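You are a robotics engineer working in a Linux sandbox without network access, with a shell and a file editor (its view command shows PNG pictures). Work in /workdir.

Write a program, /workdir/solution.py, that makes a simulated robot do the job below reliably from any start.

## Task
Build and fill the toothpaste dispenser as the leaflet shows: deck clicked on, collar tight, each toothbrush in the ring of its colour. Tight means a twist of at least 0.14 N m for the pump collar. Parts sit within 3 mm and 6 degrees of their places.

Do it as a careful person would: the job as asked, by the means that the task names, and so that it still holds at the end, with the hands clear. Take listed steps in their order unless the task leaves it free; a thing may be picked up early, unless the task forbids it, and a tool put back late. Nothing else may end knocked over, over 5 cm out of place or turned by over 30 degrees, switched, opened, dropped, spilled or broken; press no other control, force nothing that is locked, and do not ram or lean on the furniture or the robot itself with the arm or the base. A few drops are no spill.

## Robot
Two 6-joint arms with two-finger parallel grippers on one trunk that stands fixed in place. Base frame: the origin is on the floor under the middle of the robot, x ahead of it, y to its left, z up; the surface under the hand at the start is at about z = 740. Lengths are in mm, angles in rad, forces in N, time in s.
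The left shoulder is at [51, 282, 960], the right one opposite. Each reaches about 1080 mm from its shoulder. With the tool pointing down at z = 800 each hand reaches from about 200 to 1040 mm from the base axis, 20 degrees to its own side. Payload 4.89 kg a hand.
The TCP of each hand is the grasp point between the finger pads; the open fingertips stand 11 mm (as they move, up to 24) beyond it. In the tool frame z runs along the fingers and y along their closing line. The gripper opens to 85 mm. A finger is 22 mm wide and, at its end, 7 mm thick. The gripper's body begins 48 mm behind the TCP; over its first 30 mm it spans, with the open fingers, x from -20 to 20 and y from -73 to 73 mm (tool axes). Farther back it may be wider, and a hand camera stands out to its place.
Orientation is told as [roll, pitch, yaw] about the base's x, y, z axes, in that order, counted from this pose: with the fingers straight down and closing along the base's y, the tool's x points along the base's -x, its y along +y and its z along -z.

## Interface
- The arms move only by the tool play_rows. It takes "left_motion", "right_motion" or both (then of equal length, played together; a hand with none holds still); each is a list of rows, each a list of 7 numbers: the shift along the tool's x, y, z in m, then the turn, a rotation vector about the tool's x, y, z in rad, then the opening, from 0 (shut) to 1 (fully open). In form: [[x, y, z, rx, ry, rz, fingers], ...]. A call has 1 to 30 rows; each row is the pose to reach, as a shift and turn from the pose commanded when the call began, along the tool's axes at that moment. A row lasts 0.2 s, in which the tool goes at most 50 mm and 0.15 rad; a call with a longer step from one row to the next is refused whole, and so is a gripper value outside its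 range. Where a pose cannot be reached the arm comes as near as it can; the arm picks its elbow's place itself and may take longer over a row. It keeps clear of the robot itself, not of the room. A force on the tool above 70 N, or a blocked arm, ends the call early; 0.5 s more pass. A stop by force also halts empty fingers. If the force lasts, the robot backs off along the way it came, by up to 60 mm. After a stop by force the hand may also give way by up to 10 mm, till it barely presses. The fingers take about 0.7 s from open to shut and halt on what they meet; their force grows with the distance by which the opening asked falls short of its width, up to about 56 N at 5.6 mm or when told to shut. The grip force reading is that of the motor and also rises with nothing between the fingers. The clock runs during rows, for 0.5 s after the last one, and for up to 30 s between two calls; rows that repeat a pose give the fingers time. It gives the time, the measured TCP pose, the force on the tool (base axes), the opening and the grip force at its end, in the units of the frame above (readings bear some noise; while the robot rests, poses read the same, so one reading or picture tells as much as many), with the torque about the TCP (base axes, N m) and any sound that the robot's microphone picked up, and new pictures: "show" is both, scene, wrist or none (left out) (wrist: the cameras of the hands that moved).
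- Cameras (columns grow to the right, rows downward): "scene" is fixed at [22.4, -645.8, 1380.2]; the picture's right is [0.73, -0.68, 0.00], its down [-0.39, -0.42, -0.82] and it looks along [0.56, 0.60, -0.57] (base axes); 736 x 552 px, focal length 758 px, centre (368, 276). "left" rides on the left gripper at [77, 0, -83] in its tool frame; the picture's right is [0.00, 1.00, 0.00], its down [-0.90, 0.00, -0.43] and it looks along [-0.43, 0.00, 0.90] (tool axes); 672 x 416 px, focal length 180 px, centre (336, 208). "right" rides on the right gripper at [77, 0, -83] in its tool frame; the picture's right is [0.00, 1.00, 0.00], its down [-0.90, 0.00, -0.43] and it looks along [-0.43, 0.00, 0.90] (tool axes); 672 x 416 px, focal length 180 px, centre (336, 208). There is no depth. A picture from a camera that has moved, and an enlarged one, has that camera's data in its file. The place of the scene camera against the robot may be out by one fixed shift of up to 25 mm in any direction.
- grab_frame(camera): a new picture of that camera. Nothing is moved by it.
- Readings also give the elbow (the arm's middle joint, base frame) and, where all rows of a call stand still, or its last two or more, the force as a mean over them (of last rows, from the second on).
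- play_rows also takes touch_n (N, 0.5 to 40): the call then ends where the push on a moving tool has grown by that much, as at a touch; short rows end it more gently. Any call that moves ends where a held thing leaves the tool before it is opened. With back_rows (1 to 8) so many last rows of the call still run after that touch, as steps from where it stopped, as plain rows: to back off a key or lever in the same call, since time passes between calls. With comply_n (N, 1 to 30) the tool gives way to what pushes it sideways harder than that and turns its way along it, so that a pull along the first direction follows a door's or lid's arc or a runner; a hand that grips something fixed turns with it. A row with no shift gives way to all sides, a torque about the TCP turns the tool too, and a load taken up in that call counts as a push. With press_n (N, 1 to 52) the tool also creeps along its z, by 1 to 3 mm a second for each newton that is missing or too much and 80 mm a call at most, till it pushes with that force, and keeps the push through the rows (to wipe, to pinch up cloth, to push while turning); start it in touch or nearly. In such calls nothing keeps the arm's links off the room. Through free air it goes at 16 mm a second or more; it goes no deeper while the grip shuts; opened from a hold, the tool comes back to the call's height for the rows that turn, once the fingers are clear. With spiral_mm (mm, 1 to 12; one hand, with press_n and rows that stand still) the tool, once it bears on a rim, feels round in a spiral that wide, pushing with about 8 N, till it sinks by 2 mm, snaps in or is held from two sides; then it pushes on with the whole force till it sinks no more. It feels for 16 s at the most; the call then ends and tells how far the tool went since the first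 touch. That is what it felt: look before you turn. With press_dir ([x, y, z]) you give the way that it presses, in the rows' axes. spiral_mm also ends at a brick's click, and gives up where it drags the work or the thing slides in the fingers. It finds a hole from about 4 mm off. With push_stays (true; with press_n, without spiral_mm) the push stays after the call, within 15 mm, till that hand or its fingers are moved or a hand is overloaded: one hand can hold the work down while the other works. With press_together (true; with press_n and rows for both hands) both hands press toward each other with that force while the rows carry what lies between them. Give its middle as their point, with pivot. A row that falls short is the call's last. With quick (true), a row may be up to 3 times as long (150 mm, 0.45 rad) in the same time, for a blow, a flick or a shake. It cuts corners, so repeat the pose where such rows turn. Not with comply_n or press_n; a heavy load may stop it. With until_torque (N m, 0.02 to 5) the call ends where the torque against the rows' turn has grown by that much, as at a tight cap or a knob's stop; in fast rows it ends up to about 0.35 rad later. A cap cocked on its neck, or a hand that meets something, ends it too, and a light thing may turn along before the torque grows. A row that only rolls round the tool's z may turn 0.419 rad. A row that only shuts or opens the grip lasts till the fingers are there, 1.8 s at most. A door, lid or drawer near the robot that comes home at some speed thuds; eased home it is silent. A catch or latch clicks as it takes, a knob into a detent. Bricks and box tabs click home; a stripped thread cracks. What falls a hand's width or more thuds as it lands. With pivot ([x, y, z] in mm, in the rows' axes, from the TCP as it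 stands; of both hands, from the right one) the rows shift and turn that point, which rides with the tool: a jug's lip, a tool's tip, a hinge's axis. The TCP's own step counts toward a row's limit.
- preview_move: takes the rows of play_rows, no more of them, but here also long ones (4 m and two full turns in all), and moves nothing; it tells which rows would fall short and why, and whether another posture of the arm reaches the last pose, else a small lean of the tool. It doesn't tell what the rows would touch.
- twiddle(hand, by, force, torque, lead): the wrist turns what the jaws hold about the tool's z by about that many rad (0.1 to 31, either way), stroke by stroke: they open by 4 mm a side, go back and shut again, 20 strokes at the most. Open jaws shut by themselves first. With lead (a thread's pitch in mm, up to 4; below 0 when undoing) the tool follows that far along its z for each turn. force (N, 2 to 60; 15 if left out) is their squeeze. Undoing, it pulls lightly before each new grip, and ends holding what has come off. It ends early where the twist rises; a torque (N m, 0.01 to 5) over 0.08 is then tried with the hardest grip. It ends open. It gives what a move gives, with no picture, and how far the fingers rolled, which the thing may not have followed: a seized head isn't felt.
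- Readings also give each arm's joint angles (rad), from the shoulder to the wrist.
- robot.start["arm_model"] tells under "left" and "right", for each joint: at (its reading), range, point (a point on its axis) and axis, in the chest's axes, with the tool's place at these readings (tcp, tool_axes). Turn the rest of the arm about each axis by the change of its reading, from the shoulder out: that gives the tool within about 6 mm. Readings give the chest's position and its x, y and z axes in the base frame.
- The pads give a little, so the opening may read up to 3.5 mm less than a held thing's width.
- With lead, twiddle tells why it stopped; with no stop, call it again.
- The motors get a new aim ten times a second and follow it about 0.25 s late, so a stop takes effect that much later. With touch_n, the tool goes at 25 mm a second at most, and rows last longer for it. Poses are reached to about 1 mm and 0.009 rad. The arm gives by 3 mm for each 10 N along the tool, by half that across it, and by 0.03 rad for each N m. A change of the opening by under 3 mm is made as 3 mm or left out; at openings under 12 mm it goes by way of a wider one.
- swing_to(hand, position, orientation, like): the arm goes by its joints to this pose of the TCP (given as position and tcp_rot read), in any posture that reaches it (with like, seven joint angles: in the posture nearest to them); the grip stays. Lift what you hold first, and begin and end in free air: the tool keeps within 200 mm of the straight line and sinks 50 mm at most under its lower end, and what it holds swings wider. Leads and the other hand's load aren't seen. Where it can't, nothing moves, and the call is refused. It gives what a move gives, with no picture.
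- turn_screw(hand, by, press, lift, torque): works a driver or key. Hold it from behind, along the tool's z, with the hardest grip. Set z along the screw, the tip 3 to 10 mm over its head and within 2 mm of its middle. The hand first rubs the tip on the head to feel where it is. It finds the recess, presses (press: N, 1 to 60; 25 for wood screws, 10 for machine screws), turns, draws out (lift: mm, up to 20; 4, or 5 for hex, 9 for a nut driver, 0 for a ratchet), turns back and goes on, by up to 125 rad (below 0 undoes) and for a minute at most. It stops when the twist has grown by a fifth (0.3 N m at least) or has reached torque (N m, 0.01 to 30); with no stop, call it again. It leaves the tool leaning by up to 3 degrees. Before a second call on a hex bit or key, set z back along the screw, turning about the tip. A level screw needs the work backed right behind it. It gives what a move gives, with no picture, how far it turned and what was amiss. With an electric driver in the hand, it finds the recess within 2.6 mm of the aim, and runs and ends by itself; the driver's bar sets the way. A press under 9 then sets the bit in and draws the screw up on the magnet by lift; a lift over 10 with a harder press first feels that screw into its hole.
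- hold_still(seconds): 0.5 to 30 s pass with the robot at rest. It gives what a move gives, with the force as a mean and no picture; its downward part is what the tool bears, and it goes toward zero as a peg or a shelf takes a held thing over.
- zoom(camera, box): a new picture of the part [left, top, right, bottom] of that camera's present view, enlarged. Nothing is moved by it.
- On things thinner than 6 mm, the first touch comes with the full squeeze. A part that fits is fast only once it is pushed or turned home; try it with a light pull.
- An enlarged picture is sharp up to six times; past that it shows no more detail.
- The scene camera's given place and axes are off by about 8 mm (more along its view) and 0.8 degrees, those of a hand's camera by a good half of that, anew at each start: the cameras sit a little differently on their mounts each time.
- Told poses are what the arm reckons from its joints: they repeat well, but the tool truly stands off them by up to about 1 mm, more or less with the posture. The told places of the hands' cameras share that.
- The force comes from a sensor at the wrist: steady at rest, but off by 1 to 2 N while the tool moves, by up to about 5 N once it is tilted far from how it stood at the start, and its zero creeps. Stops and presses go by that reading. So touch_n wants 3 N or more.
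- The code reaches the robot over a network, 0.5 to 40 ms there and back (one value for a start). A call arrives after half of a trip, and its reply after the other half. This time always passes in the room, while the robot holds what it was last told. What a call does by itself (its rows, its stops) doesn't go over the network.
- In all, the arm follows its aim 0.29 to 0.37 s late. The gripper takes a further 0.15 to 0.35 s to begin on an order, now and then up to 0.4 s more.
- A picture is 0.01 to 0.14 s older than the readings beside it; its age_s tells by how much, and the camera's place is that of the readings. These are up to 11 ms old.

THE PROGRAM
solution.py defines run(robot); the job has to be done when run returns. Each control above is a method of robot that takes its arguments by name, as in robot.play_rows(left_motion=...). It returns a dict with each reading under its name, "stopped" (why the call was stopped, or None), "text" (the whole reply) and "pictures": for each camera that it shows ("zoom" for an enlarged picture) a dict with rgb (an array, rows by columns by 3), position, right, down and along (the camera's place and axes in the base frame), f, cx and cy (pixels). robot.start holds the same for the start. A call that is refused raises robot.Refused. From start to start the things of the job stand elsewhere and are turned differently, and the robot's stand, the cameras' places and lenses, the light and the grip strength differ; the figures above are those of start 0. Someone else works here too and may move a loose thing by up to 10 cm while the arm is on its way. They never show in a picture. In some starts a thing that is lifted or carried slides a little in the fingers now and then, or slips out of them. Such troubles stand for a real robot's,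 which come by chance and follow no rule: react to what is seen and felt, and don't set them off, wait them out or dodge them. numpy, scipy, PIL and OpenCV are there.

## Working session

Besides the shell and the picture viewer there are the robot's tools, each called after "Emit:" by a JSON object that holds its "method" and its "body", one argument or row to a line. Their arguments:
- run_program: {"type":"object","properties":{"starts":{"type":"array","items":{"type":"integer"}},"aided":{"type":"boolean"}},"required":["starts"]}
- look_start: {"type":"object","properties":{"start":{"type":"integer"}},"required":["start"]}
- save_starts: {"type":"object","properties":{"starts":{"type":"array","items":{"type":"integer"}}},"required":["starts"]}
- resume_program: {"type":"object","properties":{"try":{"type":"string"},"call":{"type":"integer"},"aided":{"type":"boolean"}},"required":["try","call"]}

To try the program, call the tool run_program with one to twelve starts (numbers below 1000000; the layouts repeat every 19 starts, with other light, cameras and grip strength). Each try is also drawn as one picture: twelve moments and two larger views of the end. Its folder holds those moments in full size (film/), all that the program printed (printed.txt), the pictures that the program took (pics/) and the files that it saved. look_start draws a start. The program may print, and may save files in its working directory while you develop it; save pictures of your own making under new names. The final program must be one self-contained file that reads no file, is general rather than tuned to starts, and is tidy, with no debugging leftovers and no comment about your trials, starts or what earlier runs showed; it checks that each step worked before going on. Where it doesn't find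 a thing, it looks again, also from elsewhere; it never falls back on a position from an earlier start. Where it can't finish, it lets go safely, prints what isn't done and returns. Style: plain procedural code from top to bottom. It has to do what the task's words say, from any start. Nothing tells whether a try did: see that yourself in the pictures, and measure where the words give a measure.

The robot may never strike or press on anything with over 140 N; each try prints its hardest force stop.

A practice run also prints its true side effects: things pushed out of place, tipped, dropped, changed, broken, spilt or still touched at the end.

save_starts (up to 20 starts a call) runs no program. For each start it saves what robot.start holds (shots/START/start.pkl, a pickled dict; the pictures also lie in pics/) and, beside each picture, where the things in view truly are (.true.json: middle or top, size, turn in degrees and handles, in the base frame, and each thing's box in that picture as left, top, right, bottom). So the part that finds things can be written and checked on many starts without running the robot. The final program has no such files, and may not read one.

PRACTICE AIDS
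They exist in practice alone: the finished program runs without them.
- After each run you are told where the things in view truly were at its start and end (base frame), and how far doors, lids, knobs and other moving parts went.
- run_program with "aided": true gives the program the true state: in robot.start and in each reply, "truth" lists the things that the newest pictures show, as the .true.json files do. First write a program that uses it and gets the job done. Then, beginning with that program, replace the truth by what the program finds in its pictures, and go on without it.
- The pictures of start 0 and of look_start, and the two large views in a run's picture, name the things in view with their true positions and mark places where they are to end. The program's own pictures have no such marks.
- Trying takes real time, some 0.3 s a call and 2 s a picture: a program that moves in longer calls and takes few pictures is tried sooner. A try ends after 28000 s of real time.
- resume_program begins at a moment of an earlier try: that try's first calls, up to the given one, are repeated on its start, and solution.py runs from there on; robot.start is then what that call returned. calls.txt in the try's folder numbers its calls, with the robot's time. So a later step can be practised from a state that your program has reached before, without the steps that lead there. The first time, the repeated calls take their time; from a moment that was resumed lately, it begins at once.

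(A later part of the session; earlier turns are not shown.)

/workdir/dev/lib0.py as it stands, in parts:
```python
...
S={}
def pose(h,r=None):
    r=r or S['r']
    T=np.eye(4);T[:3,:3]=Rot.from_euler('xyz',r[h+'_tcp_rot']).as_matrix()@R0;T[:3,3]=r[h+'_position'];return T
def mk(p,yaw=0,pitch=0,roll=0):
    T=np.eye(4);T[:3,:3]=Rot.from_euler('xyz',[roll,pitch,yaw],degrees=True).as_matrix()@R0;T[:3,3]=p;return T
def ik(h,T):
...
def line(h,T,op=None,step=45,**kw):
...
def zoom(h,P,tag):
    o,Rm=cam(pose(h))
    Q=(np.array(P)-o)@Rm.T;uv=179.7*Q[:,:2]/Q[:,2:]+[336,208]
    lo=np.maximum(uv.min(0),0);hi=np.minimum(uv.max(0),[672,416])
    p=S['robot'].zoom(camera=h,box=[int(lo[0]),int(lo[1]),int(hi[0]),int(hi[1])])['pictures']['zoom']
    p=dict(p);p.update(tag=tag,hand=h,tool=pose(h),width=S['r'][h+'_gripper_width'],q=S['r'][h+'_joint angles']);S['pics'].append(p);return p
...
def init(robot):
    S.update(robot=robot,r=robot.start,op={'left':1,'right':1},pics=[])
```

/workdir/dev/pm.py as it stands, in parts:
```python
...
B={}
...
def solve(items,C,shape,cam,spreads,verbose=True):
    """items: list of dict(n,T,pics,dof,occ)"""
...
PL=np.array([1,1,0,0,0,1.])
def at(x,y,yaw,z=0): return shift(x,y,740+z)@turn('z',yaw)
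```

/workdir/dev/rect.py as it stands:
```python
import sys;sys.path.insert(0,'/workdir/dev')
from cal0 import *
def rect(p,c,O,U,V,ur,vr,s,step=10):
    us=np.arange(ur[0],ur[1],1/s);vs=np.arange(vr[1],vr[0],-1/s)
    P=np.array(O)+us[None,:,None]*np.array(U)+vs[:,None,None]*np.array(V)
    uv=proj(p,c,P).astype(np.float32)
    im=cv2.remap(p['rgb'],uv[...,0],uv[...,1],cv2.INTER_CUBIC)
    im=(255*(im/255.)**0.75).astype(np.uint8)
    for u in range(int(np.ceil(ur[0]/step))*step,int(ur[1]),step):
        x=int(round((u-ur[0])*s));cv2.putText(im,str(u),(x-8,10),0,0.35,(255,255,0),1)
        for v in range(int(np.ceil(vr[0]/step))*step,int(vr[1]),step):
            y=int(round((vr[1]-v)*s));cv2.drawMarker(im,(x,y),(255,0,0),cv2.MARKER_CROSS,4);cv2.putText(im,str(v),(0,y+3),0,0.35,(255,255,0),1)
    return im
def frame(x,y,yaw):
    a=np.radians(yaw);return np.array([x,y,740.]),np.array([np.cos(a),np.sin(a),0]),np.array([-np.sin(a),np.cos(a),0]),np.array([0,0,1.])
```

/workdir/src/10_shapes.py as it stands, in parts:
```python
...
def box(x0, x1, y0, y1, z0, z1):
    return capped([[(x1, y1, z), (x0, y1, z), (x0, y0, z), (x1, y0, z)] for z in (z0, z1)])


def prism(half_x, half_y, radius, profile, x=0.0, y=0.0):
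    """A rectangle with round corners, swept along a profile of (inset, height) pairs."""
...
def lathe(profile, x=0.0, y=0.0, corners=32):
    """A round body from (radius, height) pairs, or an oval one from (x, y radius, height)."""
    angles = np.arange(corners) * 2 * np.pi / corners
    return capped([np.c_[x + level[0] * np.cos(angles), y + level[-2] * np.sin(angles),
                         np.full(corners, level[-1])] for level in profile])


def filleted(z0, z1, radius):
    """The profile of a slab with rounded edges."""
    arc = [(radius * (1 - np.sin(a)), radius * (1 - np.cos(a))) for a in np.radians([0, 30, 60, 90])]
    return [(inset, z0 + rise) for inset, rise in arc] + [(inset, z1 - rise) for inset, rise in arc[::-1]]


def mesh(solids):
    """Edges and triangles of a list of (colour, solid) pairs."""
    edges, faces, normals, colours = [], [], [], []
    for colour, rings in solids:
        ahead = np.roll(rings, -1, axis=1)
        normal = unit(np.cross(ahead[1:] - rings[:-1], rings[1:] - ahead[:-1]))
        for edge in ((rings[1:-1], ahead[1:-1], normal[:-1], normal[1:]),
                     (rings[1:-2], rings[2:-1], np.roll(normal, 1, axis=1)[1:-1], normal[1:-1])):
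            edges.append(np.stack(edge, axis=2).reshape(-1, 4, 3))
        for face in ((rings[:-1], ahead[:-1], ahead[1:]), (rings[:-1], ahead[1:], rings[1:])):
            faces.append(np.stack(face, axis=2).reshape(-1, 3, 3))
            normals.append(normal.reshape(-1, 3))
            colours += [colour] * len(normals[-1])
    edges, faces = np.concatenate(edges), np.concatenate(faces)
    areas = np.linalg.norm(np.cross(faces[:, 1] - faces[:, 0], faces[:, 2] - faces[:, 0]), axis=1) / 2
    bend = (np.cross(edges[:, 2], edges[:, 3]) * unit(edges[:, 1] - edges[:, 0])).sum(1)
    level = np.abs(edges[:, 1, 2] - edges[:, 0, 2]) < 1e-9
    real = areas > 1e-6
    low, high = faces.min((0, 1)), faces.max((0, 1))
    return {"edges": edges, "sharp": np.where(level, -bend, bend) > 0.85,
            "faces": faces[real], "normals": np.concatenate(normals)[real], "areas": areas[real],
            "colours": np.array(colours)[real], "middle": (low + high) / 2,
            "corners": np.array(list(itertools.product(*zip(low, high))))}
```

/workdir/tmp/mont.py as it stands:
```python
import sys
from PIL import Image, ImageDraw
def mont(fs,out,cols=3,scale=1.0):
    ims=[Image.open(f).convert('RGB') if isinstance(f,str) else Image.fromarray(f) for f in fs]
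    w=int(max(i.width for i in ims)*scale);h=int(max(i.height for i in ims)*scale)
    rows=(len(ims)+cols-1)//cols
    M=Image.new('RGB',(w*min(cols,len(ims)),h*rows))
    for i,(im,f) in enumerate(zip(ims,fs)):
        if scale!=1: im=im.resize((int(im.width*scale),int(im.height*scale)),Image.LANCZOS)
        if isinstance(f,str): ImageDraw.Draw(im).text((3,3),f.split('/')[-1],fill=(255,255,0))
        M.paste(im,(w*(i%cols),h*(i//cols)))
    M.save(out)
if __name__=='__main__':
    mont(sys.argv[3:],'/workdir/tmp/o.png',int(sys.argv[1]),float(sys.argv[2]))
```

View /workdir/tmp/o.png

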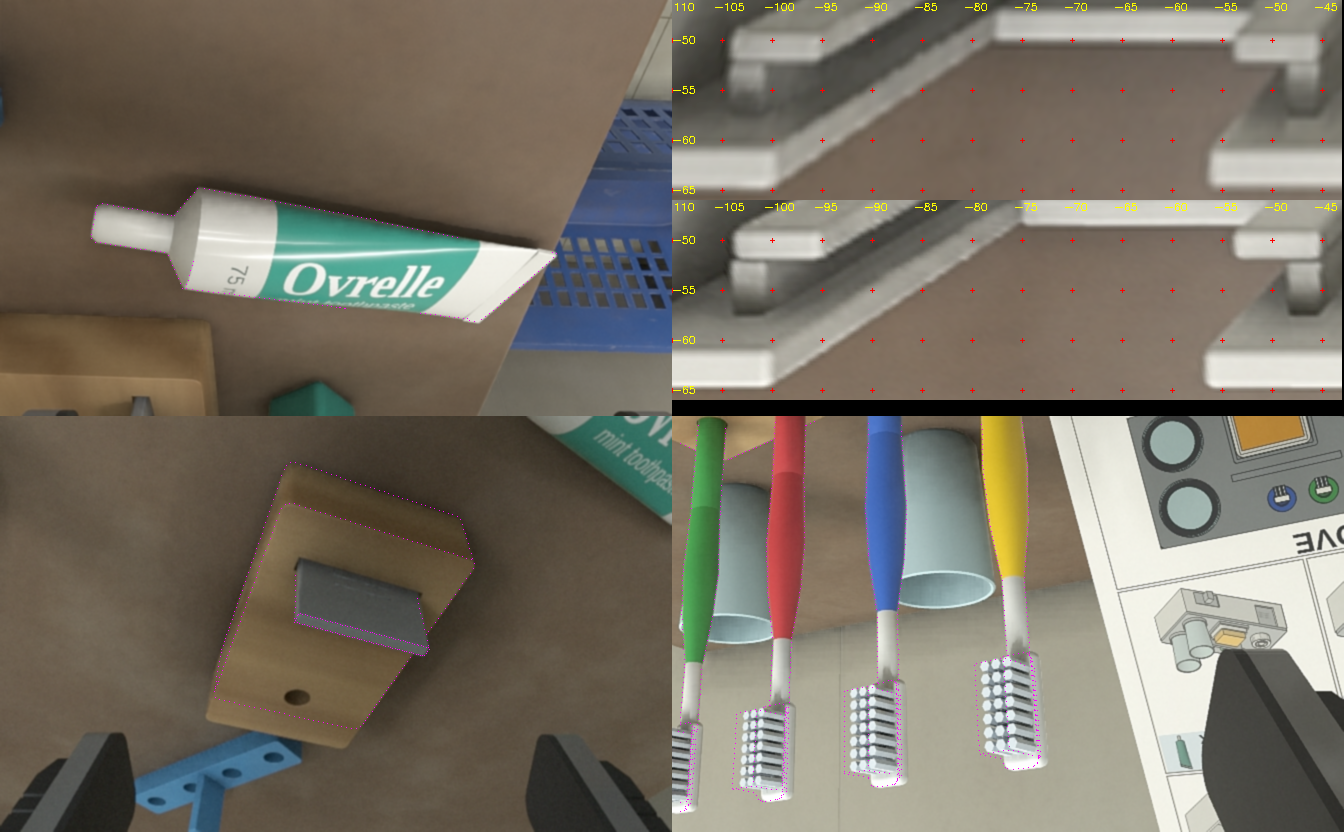

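```bash
cd /workdir; cat > tmp/f3.py <<'E'
exec(open('/workdir/dev/pm.py').read())
sys.path.insert(0,'dev')
from rect import rect,frame
def item(n,tag,T,h=None,dof=PL): return dict(n=n,T=T,pics=[p for p in D if p['tag'] in tag and h in (None,p['hand'])],dof=dof)
D=pickle.load(open('runs/007_start7/data.pkl','rb'));C=pickle.load(open('dev/cal007b.pkl','rb'))
B['block'][0].update(b=65,h=30,hy=35,hr=6.5);B['paddle'][0].update(t=2.2,r=.5)
its=[item('block',['block'],at(650.5,426,-90)),item('paddle',['block'],at(611,426,-90,4),dof=np.array([1,1,0,1,1,1]))]
solve(its,C,['block'],0,[6,6,6,4,3,2,2])
O,X,Y,Z=frame(773.5,-219.2,-80.7)
ims=[rect(D[40],C['right'],O+Z*188,X,Y,(-20,20),(-20,15),12,5),rect(D[34],C['right'],O,X,Z,(-20,20),(155,195),12,5)]
O,X,Y,Z=frame(766.2,-174.7,-80.7)
ims.append(rect(D[43],C['right'],O,Y,Z,(-20,20),(155,195),12,5))
D=pickle.load(open('runs/006_start1/data.pkl','rb'));C=pickle.load(open('dev/cal006b.pkl','rb'))
O,X,Y,Z=frame(495.317,371.697,128.35)
ims.append(rect(D[13],C['left'],O+Z*82,X,Y,(-20,20),(-20,20),12,5))
mont(ims,'tmp/o.png',4)
E
python3 tmp/f3.py
cat > solution.py <<'E'
import sys; sys.path.insert(0,'/workdir/dev')
from lib0 import *
def run(robot):
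    init(robot);h='left';np.set_printoptions(precision=1,suppress=True)
    C=[pose(h)]
    def mv(T,step=45,extra=0,**kw):
        D=np.linalg.inv(C[0])@T;rv=Rot.from_matrix(D[:3,:3]).as_rotvec()
        n=int(max(np.linalg.norm(D[:3,3])/step,np.linalg.norm(rv)/0.14))+1
        rows=[[*(D[:3,3]*k/n/1000),*(rv*k/n),1] for k in list(range(1,n+1))+[n]*extra]
        S['r']=robot.play_rows(**{h+'_motion':[[float(v) for v in w] for w in rows]},**kw);C[0]=T
        P=pose(h);return str(np.r_[P[:3,3]-T[:3,3]])+str((1000*Rot.from_matrix(P[:3,:3]@T[:3,:3].T).as_rotvec()).round().astype(int))
    for p,y in (([650,0,900],0),([750,150,900],90),([550,-100,880],-60)):
        p=np.array(p,float)
        print('big',mv(mk(p,y)),*[mv(mk(p,y)) for i in range(5)])
        print('small',*[mv(mk(p+[.4*i,0,0],y),extra=1) for i in (1,2,3,2,1,0)])
        print('down',*[mv(mk(p-[0,0,5*i],y),step=1,touch_n=5) for i in range(1,7)])
        print('fast',*[mv(mk(p-[0,0,20*(i%2)],y),step=5,touch_n=5) for i in range(0,4)])
E
```

```text
block:0.16 block:0.06 block:0.18 block:0.16 paddle:0.17 paddle:0.10 paddle:0.46 paddle:0.05
block [654.035 425.987 740.   ] [  0.      0.    -89.966]
paddle [610.631 426.294 744.   ] [  0.583   0.545 -90.201]
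block {'a': 39.89, 'b': 68.64, 'r': 3.92, 'h': 30.01, 'hy': 36.09, 'hr': 6.48}
```

Emit:
{"method": "run_program", "body": {
  "starts": [20],
  "aided": true
}}

```text
start 20: the program ran to its end; ended at 99 s after 66 calls; force stops 0; side effects: none; picture: runs/008_start20/film.png
truly, at the start (base frame, mm): dispenser case middle [678.0, -99.0, 771.0], turned -87.0 degrees; brush rest middle [657.0, 189.0, 767.0], turned 168.0 degrees; paste pump middle [496.0, 372.0, 781.0], turned 129.0 degrees; push paddle middle [567.0, 349.0, 772.0], turned -91.0 degrees; floss drawer middle [837.0, 244.0, 755.0], turned 159.0 degrees; mint toothpaste middle [496.0, 258.0, 753.0], turned -108.0 degrees; red toothbrush middle [717.0, -418.0, 837.0], turned -76.0 degrees; yellow toothbrush middle [696.0, -331.0, 837.0], turned -76.0 degrees; green toothbrush middle [728.0, -462.0, 837.0], turned -76.0 degrees; blue toothbrush middle [706.0, -375.0, 837.0], turned -76.0 degrees; small beaker middle [484.0, -341.0, 779.0], turned -179.0 degrees; small beaker middle [855.0, -331.0, 779.0], turned -43.0 degrees; soap holder middle [792.0, -183.0, 748.0], turned -86.0 degrees; amber soap middle [486.0, -191.0, 752.0], turned 178.0 degrees; top deck middle [503.0, -13.0, 756.0], turned -85.0 degrees; pump collar middle [636.0, 101.0, 748.0], turned -84.0 degrees
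truly, at the end (base frame, mm): dispenser case middle [678.0, -99.0, 771.0], turned -87.0 degrees; brush rest middle [657.0, 189.0, 767.0], turned 168.0 degrees; paste pump middle [496.0, 372.0, 781.0], turned 129.0 degrees; push paddle middle [567.0, 349.0, 772.0], turned -91.0 degrees; floss drawer middle [837.0, 244.0, 755.0], turned 159.0 degrees; mint toothpaste middle [496.0, 258.0, 753.0], turned -108.0 degrees; red toothbrush middle [717.0, -418.0, 837.0], turned -76.0 degrees; yellow toothbrush middle [696.0, -331.0, 837.0], turned -76.0 degrees; green toothbrush middle [728.0, -462.0, 837.0], turned -76.0 degrees; blue toothbrush middle [706.0, -375.0, 837.0], turned -76.0 degrees; small beaker middle [484.0, -341.0, 779.0], turned -179.0 degrees; small beaker middle [855.0, -331.0, 779.0], turned -43.0 degrees; soap holder middle [792.0, -183.0, 748.0], turned -86.0 degrees; amber soap middle [486.0, -191.0, 752.0], turned 178.0 degrees; top deck middle [503.0, -13.0, 756.0], turned -85.0 degrees; pump collar middle [636.0, 101.0, 748.0], turned -84.0 degrees
big [-0.5 -0.6 -0.4][2 0 0] [-0.4 -0.2 -0.3][ 0 -2  0] [-0.4 -0.2 -0.3][ 0 -2  0] [-0.4 -0.2 -0.3][ 0 -2  0] [-0.5 -0.2 -0.3][ 0 -2  0] [-0.5 -0.2 -0.3][ 0 -2  0]
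small [-0.1 -0.4 -0.1][ 0 -2  0] [-0.5 -0.4 -0.1][ 0 -2  0] [-0.9 -0.4 -0.1][ 0 -2  0] [-0.5 -0.4 -0.1][ 0 -2  0] [-0.1 -0.4 -0.1][ 0 -2  0] [ 0.3 -0.4 -0.1][ 0 -2  0]
down [ 0.2 -0.2  0. ][ 0 -2  0] [-0.3 -0.1  0. ][ 0 -2  0] [-0.4 -0.1 -0.3][ 0 -2  0] [-0.5  0.1 -0.2][ 0 -2  0] [-0.5  0.  -0.3][ 0 -2  0] [-0.2  0.2  0. ][ 0 -2  0]
fast [-0.3  0.  -0.5][ 0 -2  0] [-0.3  0.1 -0.4][ 0 -2  0] [-0.1  0.1 -0.6][ 0 -2  0] [-0.1 -0.1 -0.5][ 0 -2  0]
big [ 0.2 -0.1  0. ][-2  0 -2] [ 0.3 -0.3 -0.1][-2  0  0] [ 0.3 -0.2  0. ][-2  0  0] [ 0.3 -0.2  0. ][-2  0  0] [ 0.3 -0.2  0. ][-2  0  0] [ 0.3 -0.2  0. ][-2  0  0]
small [-0.1 -0.2  0. ][-2  0  0] [-0.5 -0.2  0. ][-2  0  0] [ 0.1 -0.7 -0.1][-2  0  0] [ 0.5 -0.6 -0.1][-2  0  0] [ 0.1 -0.4 -0.1][-2  0  0] [ 0.5 -0.5 -0.1][-2  0  0]
down [ 0.5 -0.4  0.5][-2  0  0] [ 0.3 -0.6  0. ][-2  0  0] [ 0.4 -0.4 -0.3][-2  0  0] [ 0.3 -0.3  0.2][-2  0  0] [ 0.2 -0.5  0.1][-2  0  0] [ 0.1 -0.5  0.1][-2  0  0]
fast [ 0.1 -0.6  0.1][-2  0  0] [ 0.1 -0.6  0.2][-2  0  0] [-0.1 -0.6 -0.1][-2  0  0] [ 0.  -0.5  0.4][-2  0  0]
big [-0.5 -0.2 -0.1][ 4 -3  0] [-0.4 -0.2 -0.1][ 2 -3  0] [-0.5 -0.2 -0.1][ 2 -3  0] [-0.4 -0.2 -0.1][ 2 -3  0] [-0.5 -0.2 -0.1][ 2 -3  0] [-0.5 -0.2 -0.1][ 2 -3  0]
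small [-0.8 -0.2 -0.1][ 2 -3  0] [-1.2 -0.2 -0.1][ 2 -3  0] [-0.4 -0.6  0.1][ 2 -3  0] [ 0.  -0.6  0.1][ 2 -3  0] [-0.6  0.  -0.1][ 2 -3  0] [-0.2  0.  -0.1][ 2 -3  0]
down [0.  0.  0.1][ 2 -3  0] [ 0.2 -0.1  0.2][ 2 -3  0] [0.3 0.  0.2][ 2 -3  0] [ 0.2 -0.1  0.1][ 2 -3  0] [-0.9  0.2  0.4][ 2 -3  0] [-0.3 -0.1  0.1][ 2 -3  0]
fast [-0.3 -0.1 -0.2][ 4 -2  0] [ 0.  -0.1 -0.2][ 2 -3  0] [ 0.   0.  -0.1][ 2 -3  0] [ 0.1 -0.3  0.2][ 2 -3  0]
```

View /workdir/tmp/o.png

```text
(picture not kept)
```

```bash
cd /workdir; cat runs/008*/printed.txt | head -6
```

```text
big [-0.5 -0.6 -0.4][2 0 0] [-0.4 -0.2 -0.3][ 0 -2  0] [-0.4 -0.2 -0.3][ 0 -2  0] [-0.4 -0.2 -0.3][ 0 -2  0] [-0.5 -0.2 -0.3][ 0 -2  0] [-0.5 -0.2 -0.3][ 0 -2  0]
small [-0.1 -0.4 -0.1][ 0 -2  0] [-0.5 -0.4 -0.1][ 0 -2  0] [-0.9 -0.4 -0.1][ 0 -2  0] [-0.5 -0.4 -0.1][ 0 -2  0] [-0.1 -0.4 -0.1][ 0 -2  0] [ 0.3 -0.4 -0.1][ 0 -2  0]
down [ 0.2 -0.2  0. ][ 0 -2  0] [-0.3 -0.1  0. ][ 0 -2  0] [-0.4 -0.1 -0.3][ 0 -2  0] [-0.5  0.1 -0.2][ 0 -2  0] [-0.5  0.  -0.3][ 0 -2  0] [-0.2  0.2  0. ][ 0 -2  0]
fast [-0.3  0.  -0.5][ 0 -2  0] [-0.3  0.1 -0.4][ 0 -2  0] [-0.1  0.1 -0.6][ 0 -2  0] [-0.1 -0.1 -0.5][ 0 -2  0]
big [ 0.2 -0.1  0. ][-2  0 -2] [ 0.3 -0.3 -0.1][-2  0  0] [ 0.3 -0.2  0. ][-2  0  0] [ 0.3 -0.2  0. ][-2  0  0] [ 0.3 -0.2  0. ][-2  0  0] [ 0.3 -0.2  0. ][-2  0  0]
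small [-0.1 -0.2  0. ][-2  0  0] [-0.5 -0.2  0. ][-2  0  0] [ 0.1 -0.7 -0.1][-2  0  0] [ 0.5 -0.6 -0.1][-2  0  0] [ 0.1 -0.4 -0.1][-2  0  0] [ 0.5 -0.5 -0.1][-2  0  0]
```

```bash
cd /workdir; python3 - <<'E'
s=open('src/10_shapes.py').read()
s=s.replace('''    return {"edges": edges, "sharp": np.where(level, -bend, bend) > 0.85,
            "faces": faces[real], "normals": np.concatenate(normals)[real], "areas": areas[real],
            "colours": np.array(colours)[real], "middle": (low + high) / 2,
            "corners": np.array(list(itertools.product(*zip(low, high))))}
''','''    return {"edges": edges, "sharp": np.where(level, -bend, bend) > 0.85,
            "faces": faces[real], "normals": np.concatenate(normals)[real], "areas": areas[real],
            "colours": np.array(colours)[real], "middle": (low + high) / 2,
            "corners": np.array(list(itertools.product(*zip(low, high))))}


def part(*solids):
    """A mesh, with dots spread over its surface and a rounded bounding box for each solid."""
    model = mesh(solids)
    random = np.random.default_rng(0)
    chosen = random.choice(len(model["areas"]), 900, p=model["areas"] / model["areas"].sum())
    weights = random.dirichlet((1, 1, 1), len(chosen))
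    model["dots"] = (model["faces"][chosen] * weights[:, :, None]).sum(1)
    model["dot_faces"] = chosen
    hulls = []
    for _, rings in solids:
        low, high = rings.min((0, 1)), rings.max((0, 1))
        half = (high - low) / 2
        hulls.append([*(low + half), *half, half[:2].min() if rings.shape[1] > 16 else 0])
    model["hulls"] = np.array(hulls)
    return model
''')
open('src/10_shapes.py','w').write(s)
E
cat > src/20_parts.py <<'E'
# ---------------------------------------------------------------- the things on the table

BRUSHES = ("red brush", "yellow brush", "green brush", "blue brush")
BEAKERS = ("first beaker", "second beaker")
RING_X = {name: -96.0 + 34 * k for k, name in enumerate(BRUSHES)}
RING_Y = 40.0
DECK_TOP = 12.0


def rim(z0, z1, thickness):
    return [(0, z0), (0, z1), (thickness, z1), (thickness, z0)]


def case_model():
    walls = [box(-118, 118, -63, 63, 0, 4), box(-118, 118, 59, 63, 0, 62),
             box(-118, -114, -62.9, 62.9, 0, 61.9), box(114, 118, -62.9, 62.9, 0, 61.9),
             box(-118, -97.2, -63, -59, 0, 62), box(-97.2, -54.8, -63, -59, 0, 12),
             box(-54.8, 31.2, -63, -59, 0, 62), box(31.2, 88.8, -63, -59, 35, 62), box(88.8, 118, -63, -59, 0, 62)]
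    sockets = [prism(19.5, 19.5, 2, rim(1, 22, 3), -76, -22), prism(67.5, 17.5, 2, rim(1, 12, 3), -45, 40)]
    runners = [box(28.4, 31.2, -60, 4.2, 1, 16), box(88.8, 91.6, -60, 4.2, 1, 16), box(31.2, 88.8, 1.4, 4.2, 1, 16)]
    slot = [box(-105.7, -102.7, -60, -51, 1, 54), box(-49.3, -46.3, -60, -51, 1, 54),
            box(-105.7, -97, -53.1, -50.1, 1, 54), box(-55, -46.3, -53.1, -50.1, 1, 54)]
    return part(*[("white", solid) for solid in walls + sockets + runners + slot])


def deck_model():
    rings = [(name.split()[0], lathe([(11.5, 12), (11.5, 12.4), (6.2, 12.4), (6.2, 12)], x, RING_Y, 24))
             for name, x in RING_X.items()]
    plate = [prism(118, 63, 4, [(0, 6), (0, 12)]), box(-113, 113, -58, 58, 0, 6),
             prism(45, 3, 1.5, filleted(8, 32, 1.5), -3, 13), prism(34.5, 28.5, 2, rim(11, 18, 2.8), 2, -28),
             *[lathe([(25.7, 11), (25.7, 19), (23.2, 19), (23.2, 11)], 84, y) for y in (-31, 31)]]
    return part(*[("grey", solid) for solid in plate], *rings, ("any", lathe([(12.5, 11), (12.5, 12.01)], -76, -22)))


def brush_model(colour):
    handle = [(5.5, 0), (5.5, 75), (6.3, 88), (6.5, 99), (5.7, 116), (3.1, 135)]
    return part((colour, lathe(handle, corners=20)), ("white", lathe([(3, 130), (3, 158)], corners=20)),
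                ("white", prism(6, 2.5, 2.4, filleted(156, 186, 2.4))), ("any", box(-4.8, 4.8, -11.5, 0, 159, 183)))


MODELS = {
    "case": case_model(),
    "deck": deck_model(),
    "pump": part(("teal", prism(16, 16, 4, filleted(0, 58, 4))),
                 ("white", lathe([(12, 57), (12, 81), (11, 82), (7.8, 82), (6.4, 80.6), (6.4, 60)]))),
    "brush rest": part(("azure", prism(64, 14, 3, [(0, 0), (0, 15)])), ("azure", prism(3, 11, 1.5, filleted(5, 54, 1.5))),
                       *[("any", lathe([(6.5, 14), (6.5, 15.01)], x, 0, 24)) for x in (-51, -17, 17, 51)]),
    "paddle": part(("grey", prism(26, 2.2, 0.8, [(0.8, 0), (0, 0.8), (0, 56.2), (0.8, 57)]))),
    "drawer": part(("grey", prism(28, 32, 3.5, [(0, 0), (0, 30), (2.8, 30), (2.8, 3)])),
                   ("grey", prism(7, 10.3, 3, filleted(5, 25, 3), 0, -39.7))),
    "collar": part(("white", lathe([(12.4, 0), (19, 0), (19, 17), (12.6, 17), (12.4, 0)])[1:-1])),
    "soap holder": part(("white", prism(31, 25, 5.5, [(0, 0), (0, 16), (2.9, 16), (2.9, 3)]))),
    "soap": part(("amber", prism(26, 19, 8, filleted(0, 24, 8)))),
    "tube": part(("white", lathe([(5, 0), (6, 1), (6, 24)])),
                 ("white", lathe([(6, 23), (16.3, 29.6), (18, 15.5, 55)])[:-1]),
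                 ("label", lathe([(18, 15.5, 55), (20.4, 13.3, 88), (23.3, 6.5, 126)])),
                 ("white", lathe([(23.3, 6.5, 126), (25.1, 0.8, 149), (25.1, 0.8, 155)])[1:])),
    "paddle block": part(("wood", prism(40, 70, 4, [(0, 0), (0, 30)])), ("any", lathe([(6.5, 29), (6.5, 30.01)], 0, 35))),
    "brush block": part(("wood", prism(90, 25, 4, [(0, 0), (0, 40)]))),
    **{name: part(("pale", lathe([(21.7, 0), (27, 78), (25, 78), (19.8, 3)]))) for name in BEAKERS},
    **{name: brush_model(name.split()[0]) for name in BRUSHES},
}


E
cat > dev/lib1.py <<'E'
from lib0 import *
def fk(h,q):
    s=1 if h=='left' else -1;ph=-s*q[0]
    e=np.array([np.cos(ph),np.sin(ph),0]);n=np.array([-e[1],e[0],0]);u=np.array([0,0,1.])
    d=lambda t:e*np.sin(t)+u*np.cos(t)
    a=d(q[1]+q[3]-q[4]+np.pi/2);z=-s*np.cos(q[5])*n+np.sin(q[5])*np.cross(n,a)
    x=-(a*np.cos(q[6])+np.cross(-z,a)*np.sin(s*q[6]))
    T=np.eye(4);T[:3,:3]=np.array([x,np.cross(z,x),z]).T
    T[:3,3]=np.array([60,420*s,960])+425*d(q[1])+392*d(q[1]+q[3])+100*a-s*134*n+242*z;return T
E
cat > solution.py <<'E'
import sys; sys.path.insert(0,'/workdir/dev')
from lib1 import *
def run(robot):
    init(robot)
    truth={(t['name'],tuple(t['centre'])):t for t in robot.start['truth']}
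    tr={t['name']:t for t in robot.start['truth']}
    def shot(h,tag,box):
        r=robot.zoom(camera=h,box=box);p=dict(r['pictures']['zoom'])
        p.update(tag=tag,hand=h,tool=pose(h),width=S['r'][h+'_gripper_width']);S['pics'].append(p)
        for t in r['truth']: truth[(t['name'],tuple(t['centre']))]=t
    for h in ('left','right'):
        A=pose(h);A[2,3]=1080;line(h,A)
    line('right',mk([300,-430,1080]))
    for h,s,ps in (('left',1,((720,250),(470,330),(470,40))),('right',-1,((470,-430),(720,-350),(470,-120)))):
        for p in ps:
            line(h,mk([*p,1070]));shot(h,'survey',[112,0,560,277])
            if p[0]>700:
                r=robot.grab_frame(camera=h)
                for t in r['truth']: truth[(t['name'],tuple(t['centre']))]=t
        c=np.array(tr['top deck']['centre'])
        for yaw,pitch,off,d in((-90,0,0,210),(-45,0,15,330),(0,-25,0,230),(0,10,20,260),(45,0,-5,330),(90,0,0,210),(150,0,5,240)):
            T=mk([0,0,0],s*yaw-s*20*(abs(yaw)>100),pitch)
            ray=np.array([-np.sin(np.radians(off)),0,np.cos(np.radians(off))])
            T[:3,3]=c-T[:3,:3]@(np.array([77,0,-84])+d*ray)
            q=ik(h,T)
            if q is None or abs(q[6])>3.0: continue
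            assert np.abs(fk(h,q)-T).max()<1e-6
            line(h,T);zoom(h,[c+[a*85,b*140,0] for a in(-1,1) for b in(-1,1)],'top deck')
            if yaw==90: shot(h,'fingers',[196,200,476,340])
        line(h,mk([c[0],c[1],1000],s*60));line(h,mk([300,s*430,1080]))
    r=robot.grab_frame(camera='scene');p=dict(r['pictures']['scene']);p.update(tag='scene',hand='scene');S['pics'].append(p)
    for t in r['truth']: truth[(t['name'],tuple(t['centre']))]=t
    pickle.dump(S['pics'],open('data.pkl','wb'));pickle.dump(list(truth.values()),open('truth.pkl','wb'))
E
```

```text
(no output)
```

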